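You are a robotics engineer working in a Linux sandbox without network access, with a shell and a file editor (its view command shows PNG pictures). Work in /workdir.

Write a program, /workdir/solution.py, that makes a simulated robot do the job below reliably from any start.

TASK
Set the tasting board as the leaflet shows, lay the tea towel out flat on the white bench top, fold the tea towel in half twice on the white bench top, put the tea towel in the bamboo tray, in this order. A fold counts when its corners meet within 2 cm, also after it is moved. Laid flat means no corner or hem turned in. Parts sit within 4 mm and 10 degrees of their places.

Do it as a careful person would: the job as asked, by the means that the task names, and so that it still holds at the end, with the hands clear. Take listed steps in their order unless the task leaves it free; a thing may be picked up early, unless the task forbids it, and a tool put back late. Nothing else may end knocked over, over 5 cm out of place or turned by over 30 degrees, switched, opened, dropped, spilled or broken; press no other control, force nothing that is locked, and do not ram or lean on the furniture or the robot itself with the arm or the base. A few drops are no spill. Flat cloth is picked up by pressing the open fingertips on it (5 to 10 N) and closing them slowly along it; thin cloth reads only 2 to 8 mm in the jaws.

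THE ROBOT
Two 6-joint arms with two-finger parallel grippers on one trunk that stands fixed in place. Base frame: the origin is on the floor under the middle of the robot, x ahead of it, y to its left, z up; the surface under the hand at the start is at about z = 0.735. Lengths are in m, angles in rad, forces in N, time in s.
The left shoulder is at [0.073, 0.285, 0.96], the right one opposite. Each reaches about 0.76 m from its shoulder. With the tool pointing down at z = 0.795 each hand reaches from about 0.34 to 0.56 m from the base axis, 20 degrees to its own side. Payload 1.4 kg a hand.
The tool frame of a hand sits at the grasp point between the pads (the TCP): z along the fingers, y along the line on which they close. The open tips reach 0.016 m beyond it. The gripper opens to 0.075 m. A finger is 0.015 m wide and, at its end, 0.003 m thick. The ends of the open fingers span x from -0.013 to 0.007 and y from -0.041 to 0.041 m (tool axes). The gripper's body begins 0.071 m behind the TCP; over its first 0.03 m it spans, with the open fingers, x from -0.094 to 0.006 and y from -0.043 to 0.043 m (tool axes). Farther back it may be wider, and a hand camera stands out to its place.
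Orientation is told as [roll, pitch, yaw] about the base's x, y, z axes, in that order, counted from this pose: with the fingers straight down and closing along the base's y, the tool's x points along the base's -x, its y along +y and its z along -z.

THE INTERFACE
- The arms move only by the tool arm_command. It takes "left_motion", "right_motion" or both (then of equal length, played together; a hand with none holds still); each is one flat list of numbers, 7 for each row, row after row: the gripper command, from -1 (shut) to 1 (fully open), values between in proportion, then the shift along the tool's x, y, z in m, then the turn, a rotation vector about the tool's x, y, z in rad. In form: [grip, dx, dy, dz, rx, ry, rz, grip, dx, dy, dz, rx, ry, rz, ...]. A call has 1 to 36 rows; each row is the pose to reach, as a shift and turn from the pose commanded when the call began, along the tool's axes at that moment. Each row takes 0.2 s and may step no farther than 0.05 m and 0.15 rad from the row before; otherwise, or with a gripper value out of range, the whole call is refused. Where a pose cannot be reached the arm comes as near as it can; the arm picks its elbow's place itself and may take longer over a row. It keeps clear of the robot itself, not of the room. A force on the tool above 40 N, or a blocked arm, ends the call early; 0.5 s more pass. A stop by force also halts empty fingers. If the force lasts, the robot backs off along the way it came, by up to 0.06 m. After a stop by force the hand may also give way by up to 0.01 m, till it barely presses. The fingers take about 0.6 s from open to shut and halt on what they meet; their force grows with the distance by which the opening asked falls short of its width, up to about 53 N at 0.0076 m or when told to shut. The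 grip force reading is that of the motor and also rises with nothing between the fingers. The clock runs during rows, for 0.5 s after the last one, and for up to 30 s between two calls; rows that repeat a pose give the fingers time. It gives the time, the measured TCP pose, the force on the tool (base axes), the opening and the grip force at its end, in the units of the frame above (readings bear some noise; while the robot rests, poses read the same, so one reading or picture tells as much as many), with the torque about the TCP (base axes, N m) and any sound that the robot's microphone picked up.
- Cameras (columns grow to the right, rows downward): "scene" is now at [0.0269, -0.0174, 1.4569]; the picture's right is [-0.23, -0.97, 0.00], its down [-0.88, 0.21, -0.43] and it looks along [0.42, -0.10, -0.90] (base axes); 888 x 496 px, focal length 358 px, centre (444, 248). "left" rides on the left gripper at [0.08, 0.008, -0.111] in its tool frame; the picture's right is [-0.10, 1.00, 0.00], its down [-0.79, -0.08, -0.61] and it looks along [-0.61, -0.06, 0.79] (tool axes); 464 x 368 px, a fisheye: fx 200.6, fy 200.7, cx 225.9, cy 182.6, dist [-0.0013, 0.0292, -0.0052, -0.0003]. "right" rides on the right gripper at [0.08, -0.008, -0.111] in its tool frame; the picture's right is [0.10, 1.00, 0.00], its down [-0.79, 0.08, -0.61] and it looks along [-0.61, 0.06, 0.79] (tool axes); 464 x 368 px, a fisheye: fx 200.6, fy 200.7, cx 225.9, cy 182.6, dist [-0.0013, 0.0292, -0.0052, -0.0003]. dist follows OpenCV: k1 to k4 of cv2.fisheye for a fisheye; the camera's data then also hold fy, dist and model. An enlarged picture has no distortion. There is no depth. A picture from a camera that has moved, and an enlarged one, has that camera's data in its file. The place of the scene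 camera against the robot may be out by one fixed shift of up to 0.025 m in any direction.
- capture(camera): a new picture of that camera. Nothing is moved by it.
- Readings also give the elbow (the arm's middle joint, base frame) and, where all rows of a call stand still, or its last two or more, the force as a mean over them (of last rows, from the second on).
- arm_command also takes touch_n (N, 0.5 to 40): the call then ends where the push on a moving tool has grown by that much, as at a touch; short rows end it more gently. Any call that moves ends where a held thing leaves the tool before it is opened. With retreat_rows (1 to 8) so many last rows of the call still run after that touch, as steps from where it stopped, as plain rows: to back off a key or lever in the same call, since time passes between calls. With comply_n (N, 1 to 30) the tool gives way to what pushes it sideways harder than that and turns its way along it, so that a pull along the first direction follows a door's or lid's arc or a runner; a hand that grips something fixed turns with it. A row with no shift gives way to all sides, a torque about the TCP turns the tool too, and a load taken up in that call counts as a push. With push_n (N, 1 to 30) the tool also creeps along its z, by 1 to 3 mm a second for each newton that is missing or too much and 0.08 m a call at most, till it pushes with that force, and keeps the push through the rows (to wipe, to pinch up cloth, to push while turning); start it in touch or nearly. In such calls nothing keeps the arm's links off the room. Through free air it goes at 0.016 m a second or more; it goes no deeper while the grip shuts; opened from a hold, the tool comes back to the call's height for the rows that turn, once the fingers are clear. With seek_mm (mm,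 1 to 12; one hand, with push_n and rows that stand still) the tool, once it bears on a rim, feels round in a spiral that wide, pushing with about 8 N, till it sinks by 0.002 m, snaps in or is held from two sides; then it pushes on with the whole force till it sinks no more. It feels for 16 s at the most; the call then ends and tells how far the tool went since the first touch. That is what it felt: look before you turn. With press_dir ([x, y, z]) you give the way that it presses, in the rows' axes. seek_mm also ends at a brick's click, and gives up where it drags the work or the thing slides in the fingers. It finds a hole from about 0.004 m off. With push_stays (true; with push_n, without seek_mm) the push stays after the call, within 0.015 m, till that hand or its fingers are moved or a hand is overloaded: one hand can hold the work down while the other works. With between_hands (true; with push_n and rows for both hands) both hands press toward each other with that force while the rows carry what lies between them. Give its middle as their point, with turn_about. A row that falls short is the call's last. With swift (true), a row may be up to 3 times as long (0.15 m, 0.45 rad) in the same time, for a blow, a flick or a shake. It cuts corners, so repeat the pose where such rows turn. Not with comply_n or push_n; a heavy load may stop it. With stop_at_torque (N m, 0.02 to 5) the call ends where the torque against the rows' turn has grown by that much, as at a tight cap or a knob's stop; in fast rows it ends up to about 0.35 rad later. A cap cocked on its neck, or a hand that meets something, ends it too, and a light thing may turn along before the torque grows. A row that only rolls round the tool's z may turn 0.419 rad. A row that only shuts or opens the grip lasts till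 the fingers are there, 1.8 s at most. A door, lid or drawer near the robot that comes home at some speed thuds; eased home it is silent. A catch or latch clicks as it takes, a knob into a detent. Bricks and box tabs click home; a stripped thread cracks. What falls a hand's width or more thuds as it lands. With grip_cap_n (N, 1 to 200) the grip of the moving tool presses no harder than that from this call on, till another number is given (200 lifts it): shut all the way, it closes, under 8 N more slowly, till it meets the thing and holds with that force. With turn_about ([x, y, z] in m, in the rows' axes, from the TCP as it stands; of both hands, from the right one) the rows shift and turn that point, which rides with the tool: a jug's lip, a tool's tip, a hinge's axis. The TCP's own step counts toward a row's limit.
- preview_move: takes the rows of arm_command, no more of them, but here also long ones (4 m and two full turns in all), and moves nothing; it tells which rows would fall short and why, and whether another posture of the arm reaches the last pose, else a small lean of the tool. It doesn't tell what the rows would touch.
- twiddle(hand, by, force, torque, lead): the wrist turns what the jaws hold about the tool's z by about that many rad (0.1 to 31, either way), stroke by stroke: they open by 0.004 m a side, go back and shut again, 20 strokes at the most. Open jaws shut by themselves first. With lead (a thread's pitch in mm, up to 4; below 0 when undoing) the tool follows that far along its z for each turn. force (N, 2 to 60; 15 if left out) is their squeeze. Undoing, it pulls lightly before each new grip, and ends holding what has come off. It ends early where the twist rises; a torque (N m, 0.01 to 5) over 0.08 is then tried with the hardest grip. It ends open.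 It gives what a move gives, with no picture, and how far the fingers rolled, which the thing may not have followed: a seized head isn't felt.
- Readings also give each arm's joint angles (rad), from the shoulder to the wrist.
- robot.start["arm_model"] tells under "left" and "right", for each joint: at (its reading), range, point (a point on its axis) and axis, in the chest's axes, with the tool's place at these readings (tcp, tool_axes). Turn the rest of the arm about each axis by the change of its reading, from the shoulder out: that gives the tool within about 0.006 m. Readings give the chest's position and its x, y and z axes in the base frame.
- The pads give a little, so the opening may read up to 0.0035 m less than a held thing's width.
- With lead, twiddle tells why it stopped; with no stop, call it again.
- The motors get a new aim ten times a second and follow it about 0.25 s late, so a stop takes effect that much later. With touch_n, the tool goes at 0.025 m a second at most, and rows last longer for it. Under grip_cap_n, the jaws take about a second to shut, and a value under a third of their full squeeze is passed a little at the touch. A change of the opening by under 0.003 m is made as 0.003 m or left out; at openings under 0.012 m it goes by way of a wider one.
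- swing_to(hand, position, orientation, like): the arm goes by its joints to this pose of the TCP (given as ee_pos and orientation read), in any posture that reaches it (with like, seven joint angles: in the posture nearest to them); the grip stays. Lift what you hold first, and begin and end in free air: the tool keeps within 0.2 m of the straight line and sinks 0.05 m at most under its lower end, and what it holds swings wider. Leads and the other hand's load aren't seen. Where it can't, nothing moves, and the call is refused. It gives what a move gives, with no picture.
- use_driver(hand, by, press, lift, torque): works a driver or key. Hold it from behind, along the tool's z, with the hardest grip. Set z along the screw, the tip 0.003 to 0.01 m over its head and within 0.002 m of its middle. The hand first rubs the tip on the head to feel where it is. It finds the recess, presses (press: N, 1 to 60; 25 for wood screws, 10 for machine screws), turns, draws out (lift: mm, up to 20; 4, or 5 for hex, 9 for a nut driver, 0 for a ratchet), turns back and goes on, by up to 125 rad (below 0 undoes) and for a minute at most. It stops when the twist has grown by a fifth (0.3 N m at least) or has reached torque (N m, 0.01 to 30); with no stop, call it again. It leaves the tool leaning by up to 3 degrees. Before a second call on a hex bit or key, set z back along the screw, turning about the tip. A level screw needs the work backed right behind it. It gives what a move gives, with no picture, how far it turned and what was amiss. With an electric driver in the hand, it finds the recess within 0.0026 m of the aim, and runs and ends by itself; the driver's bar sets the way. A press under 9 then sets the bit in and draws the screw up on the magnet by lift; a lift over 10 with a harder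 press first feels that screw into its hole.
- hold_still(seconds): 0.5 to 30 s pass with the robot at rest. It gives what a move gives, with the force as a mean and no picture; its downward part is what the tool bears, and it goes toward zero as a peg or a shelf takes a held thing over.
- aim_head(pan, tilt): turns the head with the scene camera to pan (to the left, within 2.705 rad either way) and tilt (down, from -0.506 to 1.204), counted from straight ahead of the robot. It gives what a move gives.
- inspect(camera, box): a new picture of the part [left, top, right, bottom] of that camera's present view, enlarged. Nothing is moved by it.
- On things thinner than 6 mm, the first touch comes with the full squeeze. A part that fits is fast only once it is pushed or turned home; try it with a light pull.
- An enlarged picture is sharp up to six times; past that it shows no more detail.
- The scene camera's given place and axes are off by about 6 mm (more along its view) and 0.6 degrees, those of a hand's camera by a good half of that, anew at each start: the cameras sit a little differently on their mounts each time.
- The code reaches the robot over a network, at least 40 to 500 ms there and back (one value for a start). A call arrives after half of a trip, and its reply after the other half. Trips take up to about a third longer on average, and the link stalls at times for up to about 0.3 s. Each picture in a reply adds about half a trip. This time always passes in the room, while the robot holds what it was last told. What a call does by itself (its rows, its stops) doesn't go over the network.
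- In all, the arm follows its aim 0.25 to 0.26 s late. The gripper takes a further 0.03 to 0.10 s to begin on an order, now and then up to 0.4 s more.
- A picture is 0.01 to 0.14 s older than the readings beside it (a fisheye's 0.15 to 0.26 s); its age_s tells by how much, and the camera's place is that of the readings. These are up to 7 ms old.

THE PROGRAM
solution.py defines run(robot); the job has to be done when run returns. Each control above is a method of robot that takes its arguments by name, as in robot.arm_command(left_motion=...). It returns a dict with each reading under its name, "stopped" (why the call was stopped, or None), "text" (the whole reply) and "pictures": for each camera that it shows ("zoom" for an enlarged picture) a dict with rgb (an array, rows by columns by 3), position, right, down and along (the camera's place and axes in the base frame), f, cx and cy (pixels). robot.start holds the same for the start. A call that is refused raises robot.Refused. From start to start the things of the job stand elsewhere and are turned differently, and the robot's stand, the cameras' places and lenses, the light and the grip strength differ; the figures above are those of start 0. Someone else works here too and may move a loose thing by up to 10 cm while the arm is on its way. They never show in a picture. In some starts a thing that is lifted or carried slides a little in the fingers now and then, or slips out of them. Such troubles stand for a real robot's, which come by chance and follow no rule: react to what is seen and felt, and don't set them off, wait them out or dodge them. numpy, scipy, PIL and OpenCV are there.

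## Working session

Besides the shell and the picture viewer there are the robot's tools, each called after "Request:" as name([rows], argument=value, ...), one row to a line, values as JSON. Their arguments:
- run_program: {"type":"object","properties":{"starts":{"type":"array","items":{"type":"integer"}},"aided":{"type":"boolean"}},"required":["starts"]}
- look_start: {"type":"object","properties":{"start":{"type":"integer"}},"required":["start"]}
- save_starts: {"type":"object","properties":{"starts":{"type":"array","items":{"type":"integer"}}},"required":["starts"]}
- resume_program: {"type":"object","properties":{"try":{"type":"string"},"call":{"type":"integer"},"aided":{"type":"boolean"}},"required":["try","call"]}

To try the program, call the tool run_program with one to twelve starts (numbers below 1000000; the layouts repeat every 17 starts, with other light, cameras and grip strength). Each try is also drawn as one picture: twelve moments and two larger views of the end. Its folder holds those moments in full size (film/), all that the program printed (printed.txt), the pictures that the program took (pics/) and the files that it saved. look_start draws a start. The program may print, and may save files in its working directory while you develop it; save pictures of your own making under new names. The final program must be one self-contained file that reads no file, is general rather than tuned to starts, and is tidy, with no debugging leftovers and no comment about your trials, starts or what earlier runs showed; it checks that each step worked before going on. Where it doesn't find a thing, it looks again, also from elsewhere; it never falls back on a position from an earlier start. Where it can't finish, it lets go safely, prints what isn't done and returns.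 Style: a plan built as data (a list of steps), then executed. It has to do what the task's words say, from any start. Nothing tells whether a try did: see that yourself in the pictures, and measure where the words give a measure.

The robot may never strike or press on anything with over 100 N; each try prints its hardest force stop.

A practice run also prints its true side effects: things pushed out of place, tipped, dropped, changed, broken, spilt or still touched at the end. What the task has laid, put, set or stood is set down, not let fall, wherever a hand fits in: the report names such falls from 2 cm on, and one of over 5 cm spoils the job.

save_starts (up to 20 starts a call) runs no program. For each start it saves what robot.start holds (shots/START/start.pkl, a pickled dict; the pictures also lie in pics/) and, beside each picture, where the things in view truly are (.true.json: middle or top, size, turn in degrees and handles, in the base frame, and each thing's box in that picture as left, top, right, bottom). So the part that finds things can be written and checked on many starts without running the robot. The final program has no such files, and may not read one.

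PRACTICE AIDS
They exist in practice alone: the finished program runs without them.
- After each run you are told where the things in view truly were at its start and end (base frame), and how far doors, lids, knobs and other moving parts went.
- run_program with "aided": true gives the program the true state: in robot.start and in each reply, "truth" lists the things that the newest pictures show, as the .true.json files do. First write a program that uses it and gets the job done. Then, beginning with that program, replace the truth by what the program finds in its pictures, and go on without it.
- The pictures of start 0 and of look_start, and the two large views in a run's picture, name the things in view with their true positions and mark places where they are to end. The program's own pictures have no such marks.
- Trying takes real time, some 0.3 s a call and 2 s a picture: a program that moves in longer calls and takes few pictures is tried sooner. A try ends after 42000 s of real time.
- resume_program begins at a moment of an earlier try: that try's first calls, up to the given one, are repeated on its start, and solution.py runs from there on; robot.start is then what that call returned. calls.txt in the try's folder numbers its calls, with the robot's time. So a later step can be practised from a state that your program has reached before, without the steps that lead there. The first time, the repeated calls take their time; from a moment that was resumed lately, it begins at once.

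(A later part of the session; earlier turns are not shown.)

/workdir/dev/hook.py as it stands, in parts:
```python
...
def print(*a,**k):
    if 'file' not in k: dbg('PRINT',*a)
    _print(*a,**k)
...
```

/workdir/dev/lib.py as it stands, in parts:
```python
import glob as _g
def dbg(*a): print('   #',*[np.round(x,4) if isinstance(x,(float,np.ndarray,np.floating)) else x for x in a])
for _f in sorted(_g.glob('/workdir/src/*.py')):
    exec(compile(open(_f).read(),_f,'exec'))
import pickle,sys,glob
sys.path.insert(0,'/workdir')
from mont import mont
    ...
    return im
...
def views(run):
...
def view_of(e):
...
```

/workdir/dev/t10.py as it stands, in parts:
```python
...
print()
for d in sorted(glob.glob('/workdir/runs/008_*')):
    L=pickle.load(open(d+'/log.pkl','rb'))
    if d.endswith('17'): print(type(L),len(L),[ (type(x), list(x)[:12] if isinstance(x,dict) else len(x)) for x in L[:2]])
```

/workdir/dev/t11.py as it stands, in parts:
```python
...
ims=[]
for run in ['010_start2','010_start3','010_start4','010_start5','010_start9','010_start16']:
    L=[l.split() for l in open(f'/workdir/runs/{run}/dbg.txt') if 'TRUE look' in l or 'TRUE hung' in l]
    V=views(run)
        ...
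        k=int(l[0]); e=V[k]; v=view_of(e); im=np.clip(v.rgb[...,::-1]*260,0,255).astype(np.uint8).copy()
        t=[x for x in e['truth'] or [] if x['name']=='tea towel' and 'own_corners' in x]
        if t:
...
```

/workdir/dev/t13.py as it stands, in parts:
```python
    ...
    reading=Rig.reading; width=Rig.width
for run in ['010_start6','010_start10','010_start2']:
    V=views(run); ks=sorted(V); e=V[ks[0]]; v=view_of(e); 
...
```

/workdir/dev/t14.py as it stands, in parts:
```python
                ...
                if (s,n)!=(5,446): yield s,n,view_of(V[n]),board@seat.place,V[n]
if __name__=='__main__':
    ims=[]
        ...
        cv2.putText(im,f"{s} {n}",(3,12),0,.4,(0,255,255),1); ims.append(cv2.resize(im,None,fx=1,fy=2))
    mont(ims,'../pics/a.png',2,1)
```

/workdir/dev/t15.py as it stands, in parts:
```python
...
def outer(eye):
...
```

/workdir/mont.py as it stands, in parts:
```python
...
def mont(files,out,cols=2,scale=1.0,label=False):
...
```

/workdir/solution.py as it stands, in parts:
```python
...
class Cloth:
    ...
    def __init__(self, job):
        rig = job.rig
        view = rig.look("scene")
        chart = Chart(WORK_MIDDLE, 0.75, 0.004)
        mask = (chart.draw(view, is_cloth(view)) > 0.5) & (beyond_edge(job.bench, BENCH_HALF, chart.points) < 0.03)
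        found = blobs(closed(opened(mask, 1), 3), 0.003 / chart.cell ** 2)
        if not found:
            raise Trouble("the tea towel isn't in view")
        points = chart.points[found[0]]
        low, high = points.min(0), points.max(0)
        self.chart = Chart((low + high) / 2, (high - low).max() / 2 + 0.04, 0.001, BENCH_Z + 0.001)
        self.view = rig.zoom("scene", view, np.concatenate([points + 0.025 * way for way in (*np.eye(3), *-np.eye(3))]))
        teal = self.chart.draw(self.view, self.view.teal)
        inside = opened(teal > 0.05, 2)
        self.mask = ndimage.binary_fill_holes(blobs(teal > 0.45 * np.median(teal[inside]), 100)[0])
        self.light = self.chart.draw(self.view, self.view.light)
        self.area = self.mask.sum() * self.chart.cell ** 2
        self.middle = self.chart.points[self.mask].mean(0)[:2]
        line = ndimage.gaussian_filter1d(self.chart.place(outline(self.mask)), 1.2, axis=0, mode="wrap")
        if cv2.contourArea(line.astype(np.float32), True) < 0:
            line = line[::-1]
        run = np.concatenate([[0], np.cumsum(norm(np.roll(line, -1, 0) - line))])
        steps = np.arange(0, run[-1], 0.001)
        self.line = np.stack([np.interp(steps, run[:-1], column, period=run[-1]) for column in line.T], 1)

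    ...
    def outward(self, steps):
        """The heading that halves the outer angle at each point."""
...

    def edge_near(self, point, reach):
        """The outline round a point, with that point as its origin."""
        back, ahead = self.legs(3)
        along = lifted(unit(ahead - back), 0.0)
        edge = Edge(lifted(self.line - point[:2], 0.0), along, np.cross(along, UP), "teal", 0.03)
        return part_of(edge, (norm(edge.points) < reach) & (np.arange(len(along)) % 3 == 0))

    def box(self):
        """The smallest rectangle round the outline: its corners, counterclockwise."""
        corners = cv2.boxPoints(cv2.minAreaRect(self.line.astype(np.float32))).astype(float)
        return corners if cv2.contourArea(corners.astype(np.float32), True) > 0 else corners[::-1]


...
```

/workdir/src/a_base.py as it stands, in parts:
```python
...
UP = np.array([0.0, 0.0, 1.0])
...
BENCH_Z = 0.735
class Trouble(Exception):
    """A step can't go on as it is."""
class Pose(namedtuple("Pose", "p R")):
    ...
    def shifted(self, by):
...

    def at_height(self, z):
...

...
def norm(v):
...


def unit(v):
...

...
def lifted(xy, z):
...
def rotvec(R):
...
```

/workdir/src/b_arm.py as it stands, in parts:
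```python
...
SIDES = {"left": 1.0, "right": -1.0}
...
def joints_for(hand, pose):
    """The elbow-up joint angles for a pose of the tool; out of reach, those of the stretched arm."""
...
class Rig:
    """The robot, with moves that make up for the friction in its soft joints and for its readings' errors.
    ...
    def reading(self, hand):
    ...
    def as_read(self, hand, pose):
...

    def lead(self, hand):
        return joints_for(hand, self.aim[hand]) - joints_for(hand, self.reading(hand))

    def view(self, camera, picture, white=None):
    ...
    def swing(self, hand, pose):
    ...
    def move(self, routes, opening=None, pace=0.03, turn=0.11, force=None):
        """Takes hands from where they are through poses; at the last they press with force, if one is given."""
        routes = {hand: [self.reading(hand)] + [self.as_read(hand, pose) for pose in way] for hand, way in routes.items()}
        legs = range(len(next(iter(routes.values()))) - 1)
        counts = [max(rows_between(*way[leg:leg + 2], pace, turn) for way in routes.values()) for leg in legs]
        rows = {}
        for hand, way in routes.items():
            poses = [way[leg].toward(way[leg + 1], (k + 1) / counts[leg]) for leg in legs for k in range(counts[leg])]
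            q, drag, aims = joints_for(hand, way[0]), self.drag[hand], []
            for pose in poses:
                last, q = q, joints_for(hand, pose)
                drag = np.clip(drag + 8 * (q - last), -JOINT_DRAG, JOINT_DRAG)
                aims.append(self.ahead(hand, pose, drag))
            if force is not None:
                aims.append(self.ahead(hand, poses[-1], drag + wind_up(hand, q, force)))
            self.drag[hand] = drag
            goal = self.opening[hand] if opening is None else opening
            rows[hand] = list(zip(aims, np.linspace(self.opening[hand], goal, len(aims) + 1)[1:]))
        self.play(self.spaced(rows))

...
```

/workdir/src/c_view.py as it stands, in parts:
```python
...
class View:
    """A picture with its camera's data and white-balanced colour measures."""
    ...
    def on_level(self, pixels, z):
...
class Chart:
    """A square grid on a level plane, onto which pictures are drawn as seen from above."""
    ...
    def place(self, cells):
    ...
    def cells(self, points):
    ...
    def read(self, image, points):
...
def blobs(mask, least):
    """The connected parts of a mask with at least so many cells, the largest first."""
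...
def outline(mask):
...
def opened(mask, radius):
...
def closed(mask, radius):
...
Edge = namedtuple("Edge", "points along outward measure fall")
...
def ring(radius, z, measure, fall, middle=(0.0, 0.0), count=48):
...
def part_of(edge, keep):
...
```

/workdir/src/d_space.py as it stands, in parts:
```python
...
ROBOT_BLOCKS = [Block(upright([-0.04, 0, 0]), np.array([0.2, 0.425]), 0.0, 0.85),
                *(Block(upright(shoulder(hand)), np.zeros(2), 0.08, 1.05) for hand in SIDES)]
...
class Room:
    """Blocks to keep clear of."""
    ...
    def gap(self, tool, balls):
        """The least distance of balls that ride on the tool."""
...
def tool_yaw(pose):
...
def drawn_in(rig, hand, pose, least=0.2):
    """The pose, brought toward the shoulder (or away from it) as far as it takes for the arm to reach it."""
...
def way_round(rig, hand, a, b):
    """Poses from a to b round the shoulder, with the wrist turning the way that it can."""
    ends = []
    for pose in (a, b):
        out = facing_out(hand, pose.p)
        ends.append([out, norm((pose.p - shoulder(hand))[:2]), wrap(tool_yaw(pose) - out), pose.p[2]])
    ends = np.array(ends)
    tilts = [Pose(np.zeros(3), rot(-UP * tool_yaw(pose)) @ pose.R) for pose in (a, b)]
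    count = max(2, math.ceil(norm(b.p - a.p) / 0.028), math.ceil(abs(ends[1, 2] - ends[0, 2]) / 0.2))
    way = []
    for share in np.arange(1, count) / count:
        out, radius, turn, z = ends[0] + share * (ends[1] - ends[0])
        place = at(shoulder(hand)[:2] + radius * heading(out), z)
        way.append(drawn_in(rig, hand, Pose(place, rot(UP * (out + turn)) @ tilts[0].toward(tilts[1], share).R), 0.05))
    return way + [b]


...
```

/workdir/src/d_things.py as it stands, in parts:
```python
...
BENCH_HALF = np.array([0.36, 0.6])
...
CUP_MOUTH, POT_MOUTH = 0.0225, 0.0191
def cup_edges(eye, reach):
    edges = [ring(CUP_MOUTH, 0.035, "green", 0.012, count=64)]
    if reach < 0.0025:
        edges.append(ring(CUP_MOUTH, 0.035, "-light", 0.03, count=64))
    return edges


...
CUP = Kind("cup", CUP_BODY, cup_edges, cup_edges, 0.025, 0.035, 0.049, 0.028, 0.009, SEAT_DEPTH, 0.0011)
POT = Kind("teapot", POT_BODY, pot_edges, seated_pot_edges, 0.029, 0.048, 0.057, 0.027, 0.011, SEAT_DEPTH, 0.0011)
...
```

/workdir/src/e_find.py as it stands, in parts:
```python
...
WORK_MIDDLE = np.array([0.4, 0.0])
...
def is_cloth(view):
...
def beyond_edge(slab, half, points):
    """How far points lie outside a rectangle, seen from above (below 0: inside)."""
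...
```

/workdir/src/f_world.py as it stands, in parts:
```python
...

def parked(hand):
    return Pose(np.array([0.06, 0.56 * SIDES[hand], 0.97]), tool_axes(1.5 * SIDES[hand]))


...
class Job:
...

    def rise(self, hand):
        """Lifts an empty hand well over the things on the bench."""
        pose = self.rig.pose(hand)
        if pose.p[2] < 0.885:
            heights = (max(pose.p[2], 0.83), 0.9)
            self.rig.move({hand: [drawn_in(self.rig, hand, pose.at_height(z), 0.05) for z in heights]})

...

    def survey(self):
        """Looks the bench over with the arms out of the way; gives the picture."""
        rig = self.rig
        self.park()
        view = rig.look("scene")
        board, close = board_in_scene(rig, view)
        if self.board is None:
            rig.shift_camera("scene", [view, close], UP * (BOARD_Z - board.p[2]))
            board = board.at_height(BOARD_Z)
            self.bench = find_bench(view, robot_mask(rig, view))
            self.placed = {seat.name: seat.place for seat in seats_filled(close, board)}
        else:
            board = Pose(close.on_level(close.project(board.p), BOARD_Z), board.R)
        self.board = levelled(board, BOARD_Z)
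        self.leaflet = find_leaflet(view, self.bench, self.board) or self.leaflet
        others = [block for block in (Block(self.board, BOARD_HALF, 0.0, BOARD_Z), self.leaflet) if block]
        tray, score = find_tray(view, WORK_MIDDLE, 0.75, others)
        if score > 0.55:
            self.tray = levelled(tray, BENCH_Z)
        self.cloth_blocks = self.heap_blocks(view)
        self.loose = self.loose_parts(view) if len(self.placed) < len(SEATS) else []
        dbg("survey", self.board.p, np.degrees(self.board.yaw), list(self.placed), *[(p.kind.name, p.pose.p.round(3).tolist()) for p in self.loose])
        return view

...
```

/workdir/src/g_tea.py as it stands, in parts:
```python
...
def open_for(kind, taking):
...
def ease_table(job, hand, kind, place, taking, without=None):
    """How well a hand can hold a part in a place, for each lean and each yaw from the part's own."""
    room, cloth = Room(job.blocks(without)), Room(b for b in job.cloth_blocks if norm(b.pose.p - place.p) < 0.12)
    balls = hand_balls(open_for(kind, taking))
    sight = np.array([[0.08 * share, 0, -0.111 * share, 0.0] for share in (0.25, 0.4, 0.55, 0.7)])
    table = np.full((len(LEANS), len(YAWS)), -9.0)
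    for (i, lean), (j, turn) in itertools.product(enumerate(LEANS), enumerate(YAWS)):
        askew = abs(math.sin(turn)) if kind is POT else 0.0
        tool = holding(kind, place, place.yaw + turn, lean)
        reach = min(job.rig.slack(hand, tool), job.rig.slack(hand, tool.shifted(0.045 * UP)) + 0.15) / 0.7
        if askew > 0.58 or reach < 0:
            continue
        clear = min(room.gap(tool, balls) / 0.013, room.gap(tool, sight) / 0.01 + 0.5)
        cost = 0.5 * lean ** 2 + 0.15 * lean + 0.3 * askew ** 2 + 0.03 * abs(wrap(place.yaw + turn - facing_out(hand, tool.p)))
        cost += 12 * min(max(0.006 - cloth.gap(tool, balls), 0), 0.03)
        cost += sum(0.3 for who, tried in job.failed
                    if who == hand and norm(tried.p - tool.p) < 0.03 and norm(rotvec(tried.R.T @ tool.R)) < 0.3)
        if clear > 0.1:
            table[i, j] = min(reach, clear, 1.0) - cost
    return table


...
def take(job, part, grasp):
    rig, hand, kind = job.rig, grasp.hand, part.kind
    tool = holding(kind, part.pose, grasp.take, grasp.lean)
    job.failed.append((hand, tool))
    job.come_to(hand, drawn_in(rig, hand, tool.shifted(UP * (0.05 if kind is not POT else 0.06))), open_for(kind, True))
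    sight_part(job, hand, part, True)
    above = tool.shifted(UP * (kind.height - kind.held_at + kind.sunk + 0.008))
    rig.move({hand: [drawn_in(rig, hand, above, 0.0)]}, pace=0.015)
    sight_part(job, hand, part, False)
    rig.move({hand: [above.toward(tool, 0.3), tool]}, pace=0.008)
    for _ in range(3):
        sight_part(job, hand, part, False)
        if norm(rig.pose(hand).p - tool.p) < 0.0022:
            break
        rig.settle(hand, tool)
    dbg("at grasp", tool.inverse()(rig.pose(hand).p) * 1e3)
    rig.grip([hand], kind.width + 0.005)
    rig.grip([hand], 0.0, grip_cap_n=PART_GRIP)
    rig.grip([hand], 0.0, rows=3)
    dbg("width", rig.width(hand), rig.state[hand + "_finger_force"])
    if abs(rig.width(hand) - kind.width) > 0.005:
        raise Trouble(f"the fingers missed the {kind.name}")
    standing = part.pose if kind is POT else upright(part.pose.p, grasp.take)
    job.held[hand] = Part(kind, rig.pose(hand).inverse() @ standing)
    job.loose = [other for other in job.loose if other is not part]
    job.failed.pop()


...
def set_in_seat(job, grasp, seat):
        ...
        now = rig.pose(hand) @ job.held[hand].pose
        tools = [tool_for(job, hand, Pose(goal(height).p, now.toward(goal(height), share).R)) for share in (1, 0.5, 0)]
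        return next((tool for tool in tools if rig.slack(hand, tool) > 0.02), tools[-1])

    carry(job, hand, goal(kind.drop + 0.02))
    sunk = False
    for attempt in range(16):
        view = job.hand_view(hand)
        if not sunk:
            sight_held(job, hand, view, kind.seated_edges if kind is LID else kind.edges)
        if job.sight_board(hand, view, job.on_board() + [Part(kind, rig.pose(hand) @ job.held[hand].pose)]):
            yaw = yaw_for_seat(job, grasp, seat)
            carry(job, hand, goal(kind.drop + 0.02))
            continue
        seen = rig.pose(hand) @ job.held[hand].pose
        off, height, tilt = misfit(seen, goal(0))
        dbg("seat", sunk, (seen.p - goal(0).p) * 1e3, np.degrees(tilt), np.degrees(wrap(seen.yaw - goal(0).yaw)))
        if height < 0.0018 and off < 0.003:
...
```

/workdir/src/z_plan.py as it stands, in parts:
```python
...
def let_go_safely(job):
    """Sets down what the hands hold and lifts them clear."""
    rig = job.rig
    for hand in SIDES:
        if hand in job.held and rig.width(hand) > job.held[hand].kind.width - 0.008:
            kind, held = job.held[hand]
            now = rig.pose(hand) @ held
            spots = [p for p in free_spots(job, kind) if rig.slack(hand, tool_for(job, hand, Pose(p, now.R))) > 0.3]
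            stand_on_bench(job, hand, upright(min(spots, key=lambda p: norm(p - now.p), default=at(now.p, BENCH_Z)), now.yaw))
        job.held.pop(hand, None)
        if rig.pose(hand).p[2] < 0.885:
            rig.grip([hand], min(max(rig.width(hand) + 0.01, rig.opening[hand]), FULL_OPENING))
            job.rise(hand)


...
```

```bash
cd /workdir; python3 - <<'E'
def sub(f,a,b):
    s=open(f).read(); assert a in s,(f,a); open(f,'w').write(s.replace(a,b,1))
sub('src/d_things.py','''    edges = [ring(CUP_MOUTH, 0.035, "green", 0.012, count=64)]
    if reach < 0.0025:
        edges.append(ring(CUP_MOUTH, 0.035, "-light", 0.03, count=64))
    return edges''','''    return [ring(CUP_MOUTH, 0.0334, "glaze", 0.012, count=96)]''')
sub('src/g_tea.py','''        if not sunk:
            sight_held''','''        if not sunk or kind is CUP:
            sight_held''')
sub('src/g_tea.py','''    table = np.full(''','''    cone, body = sight + np.outer([0.022, 0.018, 0.014, 0.009], [0, 0, 0, 1]), Room(ROBOT_BLOCKS)
    table = np.full(''')
sub('src/g_tea.py','''room.gap(tool, sight) / 0.01 + 0.5)''','''room.gap(tool, sight) / 0.01 + 0.5,
                    body.gap(tool.shifted(0.05 * UP), cone) / 0.02 + 0.6)''')
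# moves: pad shorter routes
sub('src/b_arm.py','''        routes = {hand: [self.reading(hand)] + [self.as_read(hand, pose) for pose in way] for hand, way in routes.items()}
        legs = range(len(next(iter(routes.values()))) - 1)
''','''        legs = range(max(map(len, routes.values())))
        routes = {hand: [self.reading(hand)] + [self.as_read(hand, way[min(leg, len(way) - 1)]) for leg in legs]
                  for hand, way in routes.items()}
''')
s=open('src/f_world.py').read()
a=s.index('    def rise(self'); b=s.index('    def survey')
s=s[:a]+'''    def rising(self, hand):
        """The way that lifts an empty hand well over the things on the bench."""
        pose = self.rig.pose(hand)
        heights = [z for z in (0.83, 0.9) if z > pose.p[2] + 0.015]
        return [drawn_in(self.rig, hand, pose.at_height(z), 0.05) for z in heights] or [pose]

    def park(self):
        """Takes both arms out of the scene camera's view."""
        rig = self.rig
        hands = [hand for hand in SIDES if norm(rig.pose(hand).p - parked(hand).p) > 0.05]
        for hand in [hand for hand in hands if not rig.elbow_up(hand)]:
            rig.swing(hand, parked(hand))
            hands.remove(hand)
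        ways = {hand: self.rising(hand) for hand in hands}
        if ways:
            rig.move({hand: way + way_round(rig, hand, way[-1], parked(hand)) for hand, way in ways.items()}, **BRISK)

    def come_to(self, goals, opening):
        """Brings empty hands down to poses from above."""
        rig, ways = self.rig, {}
        for hand, pose in goals.items():
            up = self.rising(hand)
            ways[hand] = up + way_round(rig, hand, up[-1], drawn_in(rig, hand, pose.at_height(max(pose.p[2], 0.9)), 0.3))
        rig.move(ways, opening, **BRISK)
        rig.move({hand: [drawn_in(rig, hand, pose.at_height(max(pose.p[2], 0.84)), 0.02), pose]
                  for hand, pose in goals.items()})

'''+s[b:]
s=s.replace('''def parked(hand):''','''BRISK = {"pace": 0.044, "turn": 0.135}


def parked(hand):''')
open('src/f_world.py','w').write(s)
sub('src/g_tea.py','''job.come_to(hand, drawn_in(rig, hand, tool.shifted(UP * (0.05 if kind is not POT else 0.06))), open_for(kind, True))''','''job.come_to({hand: drawn_in(rig, hand, tool.shifted(UP * (0.06 if kind is POT else 0.05)))}, open_for(kind, True))''')
sub('src/z_plan.py','job.rise(hand)','rig.move({hand: job.rising(hand)})')
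sub('src/b_arm.py','''    def lead(self, hand):''','''    def elbow_up(self, hand):
        """Whether the arm stands in the posture that the moves here reckon with."""
        angles = np.delete(self.state[hand + "_joint angles"], 2)
        return np.abs(angles - joints_for(hand, self.reading(hand))).max() < 0.15

    def lead(self, hand):''')
sub('src/d_space.py','''math.ceil(norm(b.p - a.p) / 0.028), math.ceil(abs(ends[1, 2] - ends[0, 2]) / 0.2))''','''math.ceil(norm(b.p - a.p) / 0.028), math.ceil(norm(rotvec(a.R.T @ b.R)) / 0.1),
                math.ceil(abs(ends[1, 2] - ends[0, 2]) / 0.2))''')
E
cd dev; python3 - <<'E'
from lib import *
for s in range(17):
    st=pickle.load(open(f'/workdir/shots/{s}/start.pkl','rb'))
    class Rb: start=st
    r=Rig(Rb()); print(s,[(r.elbow_up(h),r.pose(h).p.round(2).tolist(),round(tool_yaw(r.pose(h)),1)) for h in SIDES])
E
```

```text
0 [(np.True_, [0.27, -0.0, 0.95], -0.0), (np.True_, [0.19, -0.53, 0.98], -0.0)]
1 [(np.True_, [0.27, -0.0, 0.96], -0.0), (np.True_, [0.31, -0.24, 1.01], 0.0)]
2 [(np.True_, [0.31, 0.12, 0.95], -0.0), (np.True_, [0.26, -0.47, 1.01], -0.0)]
3 [(np.True_, [0.36, 0.17, 0.95], 0.0), (np.True_, [0.33, -0.52, 0.95], -0.0)]
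4 [(np.True_, [0.27, 0.07, 0.97], -0.0), (np.True_, [0.25, -0.48, 1.0], -0.0)]
5 [(np.True_, [0.25, 0.11, 1.02], -0.0), (np.True_, [0.27, -0.45, 0.98], -0.0)]
6 [(np.True_, [0.27, 0.05, 0.95], -0.0), (np.True_, [0.28, -0.57, 0.95], -0.0)]
7 [(np.True_, [0.27, 0.05, 1.0], -0.0), (np.True_, [0.27, -0.19, 1.02], 0.0)]
8 [(np.True_, [0.27, 0.29, 1.01], -0.0), (np.True_, [0.32, -0.35, 0.95], -0.0)]
9 [(np.True_, [0.32, 0.09, 0.95], -0.0), (np.True_, [0.28, -0.57, 0.95], -0.0)]
10 [(np.True_, [0.31, 0.12, 0.95], -0.0), (np.True_, [0.26, -0.47, 1.01], -0.0)]
11 [(np.True_, [0.31, 0.13, 0.95], -0.0), (np.True_, [0.34, -0.19, 0.95], 0.0)]
12 [(np.True_, [0.27, 0.04, 0.96], -0.0), (np.True_, [0.32, -0.27, 0.98], 0.0)]
13 [(np.True_, [0.32, 0.09, 0.95], -0.0), (np.True_, [0.24, -0.49, 1.0], -0.0)]
14 [(np.True_, [0.27, 0.05, 0.95], -0.0), (np.True_, [0.28, -0.18, 1.01], 0.0)]
15 [(np.True_, [0.27, 0.07, 1.0], -0.0), (np.True_, [0.28, -0.18, 1.01], 0.0)]
16 [(np.True_, [0.32, 0.08, 0.95], -0.0), (np.True_, [0.35, -0.18, 0.95], 0.0)]
```

```bash
cd /workdir; cat > src/h_cloth.py <<'E'
# ---------------------------------------------------------------- seeing the towel

TOWEL_SIDE = 0.29

# A point of the towel's outline, the directions of its two legs, and how much it looks like a corner of the hem.
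Corner = namedtuple("Corner", "point back ahead trust index")


def cloth_points(view, bench):
    """The places on the bench that the towel covers in a picture by the scene camera."""
    chart = Chart(WORK_MIDDLE, 0.75, 0.004)
    mask = (chart.draw(view, is_cloth(view)) > 0.5) & (beyond_edge(bench, BENCH_HALF, chart.points) < 0.02)
    found = blobs(closed(opened(mask, 1), 3), 0.003 / chart.cell ** 2)
    if not found:
        raise Trouble("the tea towel isn't in view")
    return chart.points[found[0]]


def fit_line(points):
    """The middle of points, the direction of their line from the first to the last, and their spread about it."""
    middle = points.mean(0)
    _, spread, axes = np.linalg.svd(points - middle, full_matrices=False)
    return middle, axes[0] * np.sign(axes[0] @ (points[-1] - points[0])), spread[1] / math.sqrt(len(points))


def cross(a, b):
    return a[..., 0] * b[..., 1] - a[..., 1] * b[..., 0]


class Cloth:
    """The towel in an enlarged picture, drawn from above. line: its outline, counterclockwise, 1 mm a step."""

    def __init__(self, view, points, z=BENCH_Z + 0.001):
        low, high = points.min(0), points.max(0)
        self.chart = chart = Chart((low + high) / 2, (high - low).max() / 2 + 0.04, 0.001, z)
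        teal = chart.draw(view, np.maximum(view.teal, 0))
        self.mask = ndimage.binary_fill_holes(blobs(teal > 0.4 * np.median(teal[opened(teal > 0.05, 2)]), 100)[0])
        self.shade = np.log(chart.draw(view, view.light) + 0.02)
        self.area = self.mask.sum() * chart.cell ** 2
        self.middle = chart.points[self.mask].mean(0)[:2]
        line = ndimage.gaussian_filter1d(chart.place(outline(self.mask)), 1.2, axis=0, mode="wrap")
        if cv2.contourArea(line.astype(np.float32), True) < 0:
            line = line[::-1]
        run = np.concatenate([[0], np.cumsum(norm(np.roll(line, -1, 0) - line))])
        steps = np.arange(0, run[-1], 0.001)
        self.line = np.stack([np.interp(steps, run[:-1], column, period=run[-1]) for column in line.T], 1)

    def stretch(self, first, last):
        """The outline's points from one index to another."""
        return self.line[np.arange(first, last, 1 if last > first else -1) % len(self.line)]

    def corners(self):
        """The points where the outline turns sharply outward."""
        back, ahead = (unit(np.roll(self.line, k, 0) - self.line) for k in (14, -14))
        angles = np.arctan2(cross(ahead, back), np.sum(ahead * back, 1)) % (2 * np.pi)
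        sharpest = (angles == ndimage.minimum_filter1d(angles, 25, mode="wrap")) & (angles < 2.45)
        return [self.corner_at(index) for index in np.flatnonzero(sharpest)]

    def corner_at(self, index):
        """A hem's corner is square and sharp, has straight legs and lies flat, so that it is evenly lit."""
        (a, back, bent_a), (b, ahead, bent_b) = (fit_line(self.stretch(index + 4 * k, index + 30 * k)) for k in (-1, 1))
        tip = self.line[index]
        angle = math.atan2(cross(ahead, back), ahead @ back)
        meeting = a + back * cross(b - a, ahead) / cross(back, ahead) if 0.3 < angle < 2.6 else tip + 0.01
        wedge = np.linspace(0.005, 0.028, 8)
        shade = self.chart.read(self.shade, tip + wedge[:, None, None] * back + wedge[:, None] * ahead)
        flaws = np.array([(angle - np.pi / 2) / 0.2, (bent_a + bent_b) / 0.0014, norm(meeting - tip) / 0.004,
                          shade.std() / 0.07])
        return Corner(meeting if norm(meeting - tip) < 0.004 else tip, back, ahead, 1 / (1 + flaws @ flaws / 2), index)

    def bow(self, a, b):
        """How far the outline from one corner on to another strays from the straight line between them."""
        points = self.stretch(a.index, a.index + (b.index - a.index) % len(self.line))
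        return np.abs(cross(points - a.point, unit(b.point - a.point))).max()

    def edge_near(self, point, reach):
        """The outline round a point, with that point as its origin."""
        along = lifted(unit(np.roll(self.line, -3, 0) - np.roll(self.line, 3, 0)), 0.0)
        edge = Edge(lifted(self.line - point[:2], 0.0), along, np.cross(along, UP), "teal", 0.03)
        return part_of(edge, (norm(edge.points) < reach) & (np.arange(len(along)) % 3 == 0))

    def box(self):
        """The smallest rectangle round the outline: its corners, counterclockwise."""
        corners = cv2.boxPoints(cv2.minAreaRect(self.line.astype(np.float32))).astype(float)
        return corners if cv2.contourArea(corners.astype(np.float32), True) > 0 else corners[::-1]

    def quad(self):
        """The corners, counterclockwise, where the lines along the outline's four sides meet."""
        box, lines = self.box(), []
        for a, b in zip(box, np.roll(box, -1, 0)):
            share, inset = (self.line - a) @ (b - a) / norm(b - a) ** 2, cross(unit(b - a), self.line - a)
            points = self.line[(np.abs(share - 0.5) < 0.38) & (inset < 0.03)].astype(np.float32)
            fit = cv2.fitLine(points, cv2.DIST_L1, 0, 1e-5, 1e-4)[:, 0] if len(points) > 20 else [*unit(b - a), *a]
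            lines.append(np.reshape(fit, (2, 2)).astype(float))
        return np.array([p + u * cross(q - p, v) / cross(u, v) for (u, p), (v, q) in zip(np.roll(lines, 1, 0), lines)])

    def misses(self, points):
        """How far points lie from the outline."""
        return norm(np.asarray(points)[:, None] - self.line).min(1)


def sides_of(polygon):
    return norm(np.roll(polygon, -1, 0) - polygon)
E
cd dev; cat > t16.py <<'E'
from lib import *
def cloth_of(v):
    px=np.argwhere(blobs(opened(is_cloth(v),2),100)[0])[::20,::-1]
    return Cloth(v,v.on_level(px,BENCH_Z))
def draw(c,C=None,label='',size=380,view=None):
    im=np.clip(c.chart.draw(view,view.rgb)[...,::-1]*250,0,255).astype(np.uint8); n=im.shape[0]; k=size/n
    im=np.ascontiguousarray(cv2.resize(im,(size,size),interpolation=cv2.INTER_AREA if k<1 else cv2.INTER_LINEAR).transpose(1,0,2)[::-1,::-1])
    px=lambda p:(size-1-c.chart.cells(p)*k)[...,::-1]
    for q in c.corners():
        u=px(q.point).astype(int); col=(0,0,255) if q.trust>0.4 else (255,0,0)
        cv2.circle(im,tuple(u.tolist()),2,col,-1)
        if q.trust>0.08: cv2.putText(im,f'{q.trust*100:.0f}',(int(u[0])+4,int(u[1])-4),0,.45,col,1)
    if C is not None:
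        for i,u in enumerate(px(np.array(C)).astype(int)): cv2.putText(im,'abcd'[i],(int(u[0])-4,int(u[1])+4),0,.5,(0,200,255),2)
    cv2.putText(im,label,(3,14),0,.45,(0,0,0),1); return im,px
def towel_truth(e):
    t=[x for x in e['truth'] or [] if x['name']=='tea towel' and 'own_corners' in x]; return t[0] if t else None
if __name__=='__main__':
    ims=[]
    for run in ['010_start2','010_start5','010_start16']:
        V=views(run); L=[int(l.split()[0]) for l in open(f'/workdir/runs/{run}/dbg.txt') if 'TRUE look' in l]
        for k in L[:2]:
            v=view_of(V[k]); ims.append(draw(cloth_of(v),towel_truth(V[k])['own_corners'],f'{run} {k}',310,v)[0])
    for d in sorted(glob.glob('/workdir/runs/008_*')):
        L=pickle.load(open(d+'/log.pkl','rb')); w=View(L[0]['pic']).white
        for e in L[1:]:
            if e['cam']!='scene' and 'zoom' not in e['cam']: continue
            v=View(e['pic'],w)
            if is_cloth(v).mean()>0.15 and not is_cloth(v)[:,0].any():
                ims.append(draw(cloth_of(v),towel_truth(e)['own_corners'],d[-7:],310,v)[0]); break
    mont(ims,'../pics/a.png',5,1)
E
python3 t16.py
```

```text
Traceback (most recent call last):
  File "/workdir/dev/t16.py", line 25, in <module>
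    L=pickle.load(open(d+'/log.pkl','rb')); w=View(L[0]['pic']).white
                                                   ~^^^
IndexError: list index out of range
```

View /workdir/pics/a.png

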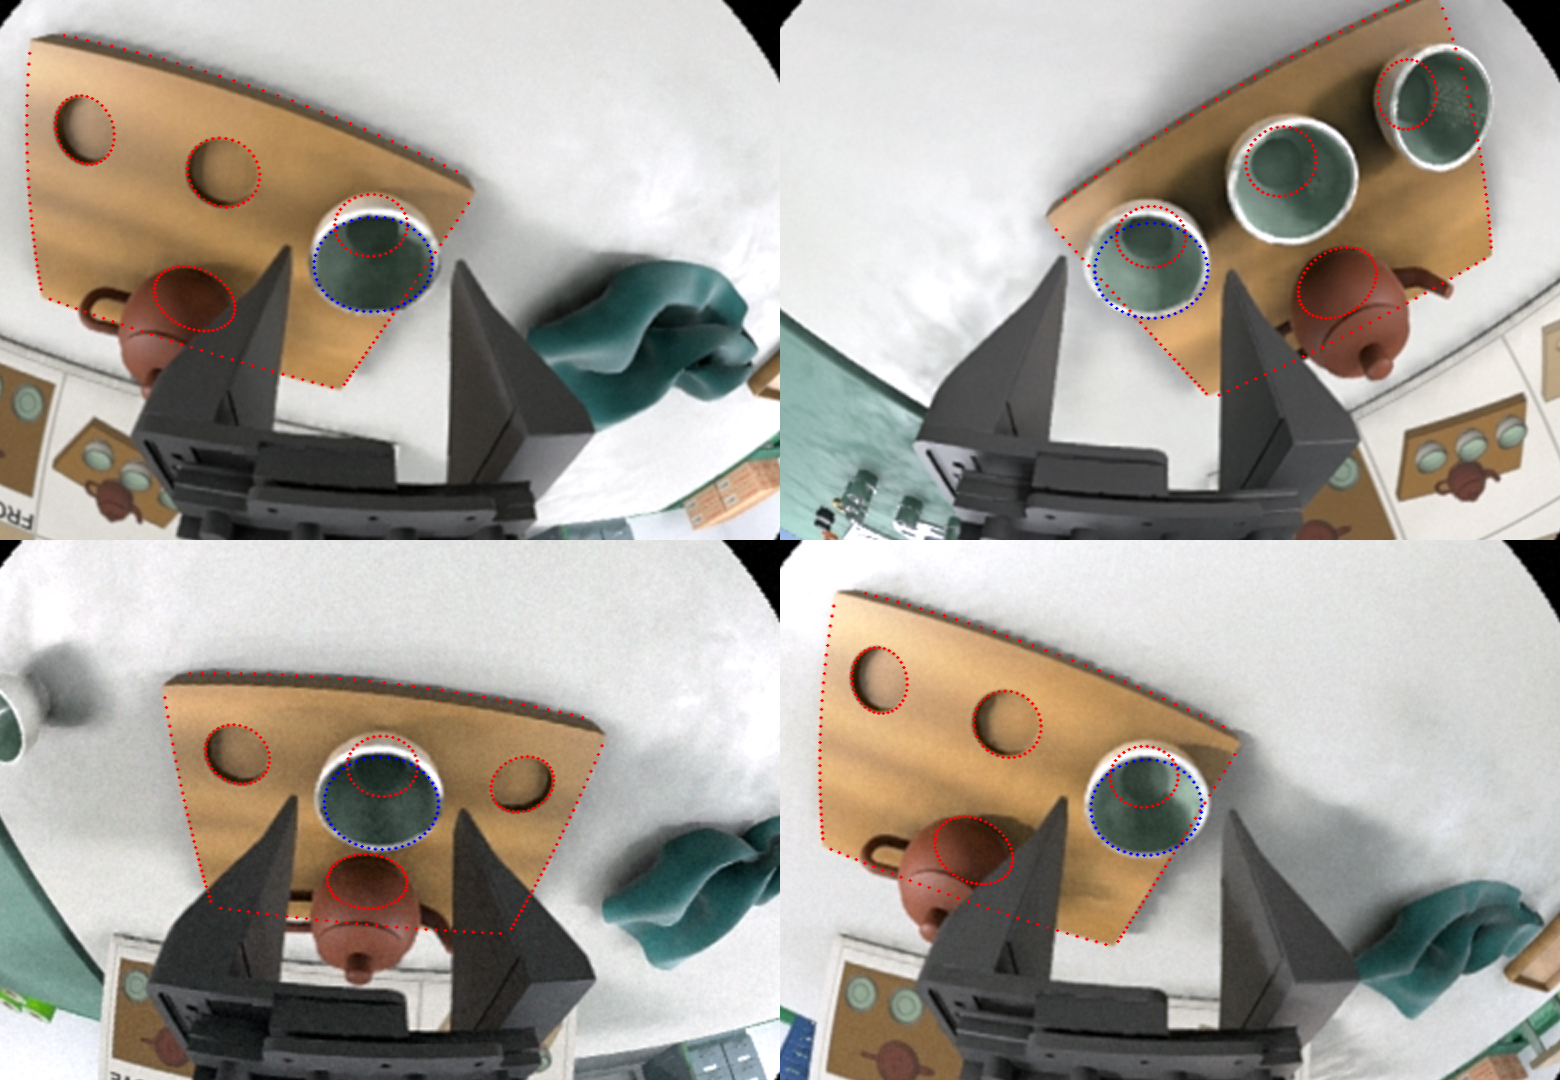

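```bash
cd /workdir/dev; sed -i "s/L=pickle.load(open(d+'\/log.pkl','rb')); w=View(L\[0\]\['pic'\]).white/L=pickle.load(open(d+'\/log.pkl','rb')); w=L and View(L[0]['pic']).white/" t16.py; python3 t16.py && echo ok
```

```text
ok
```

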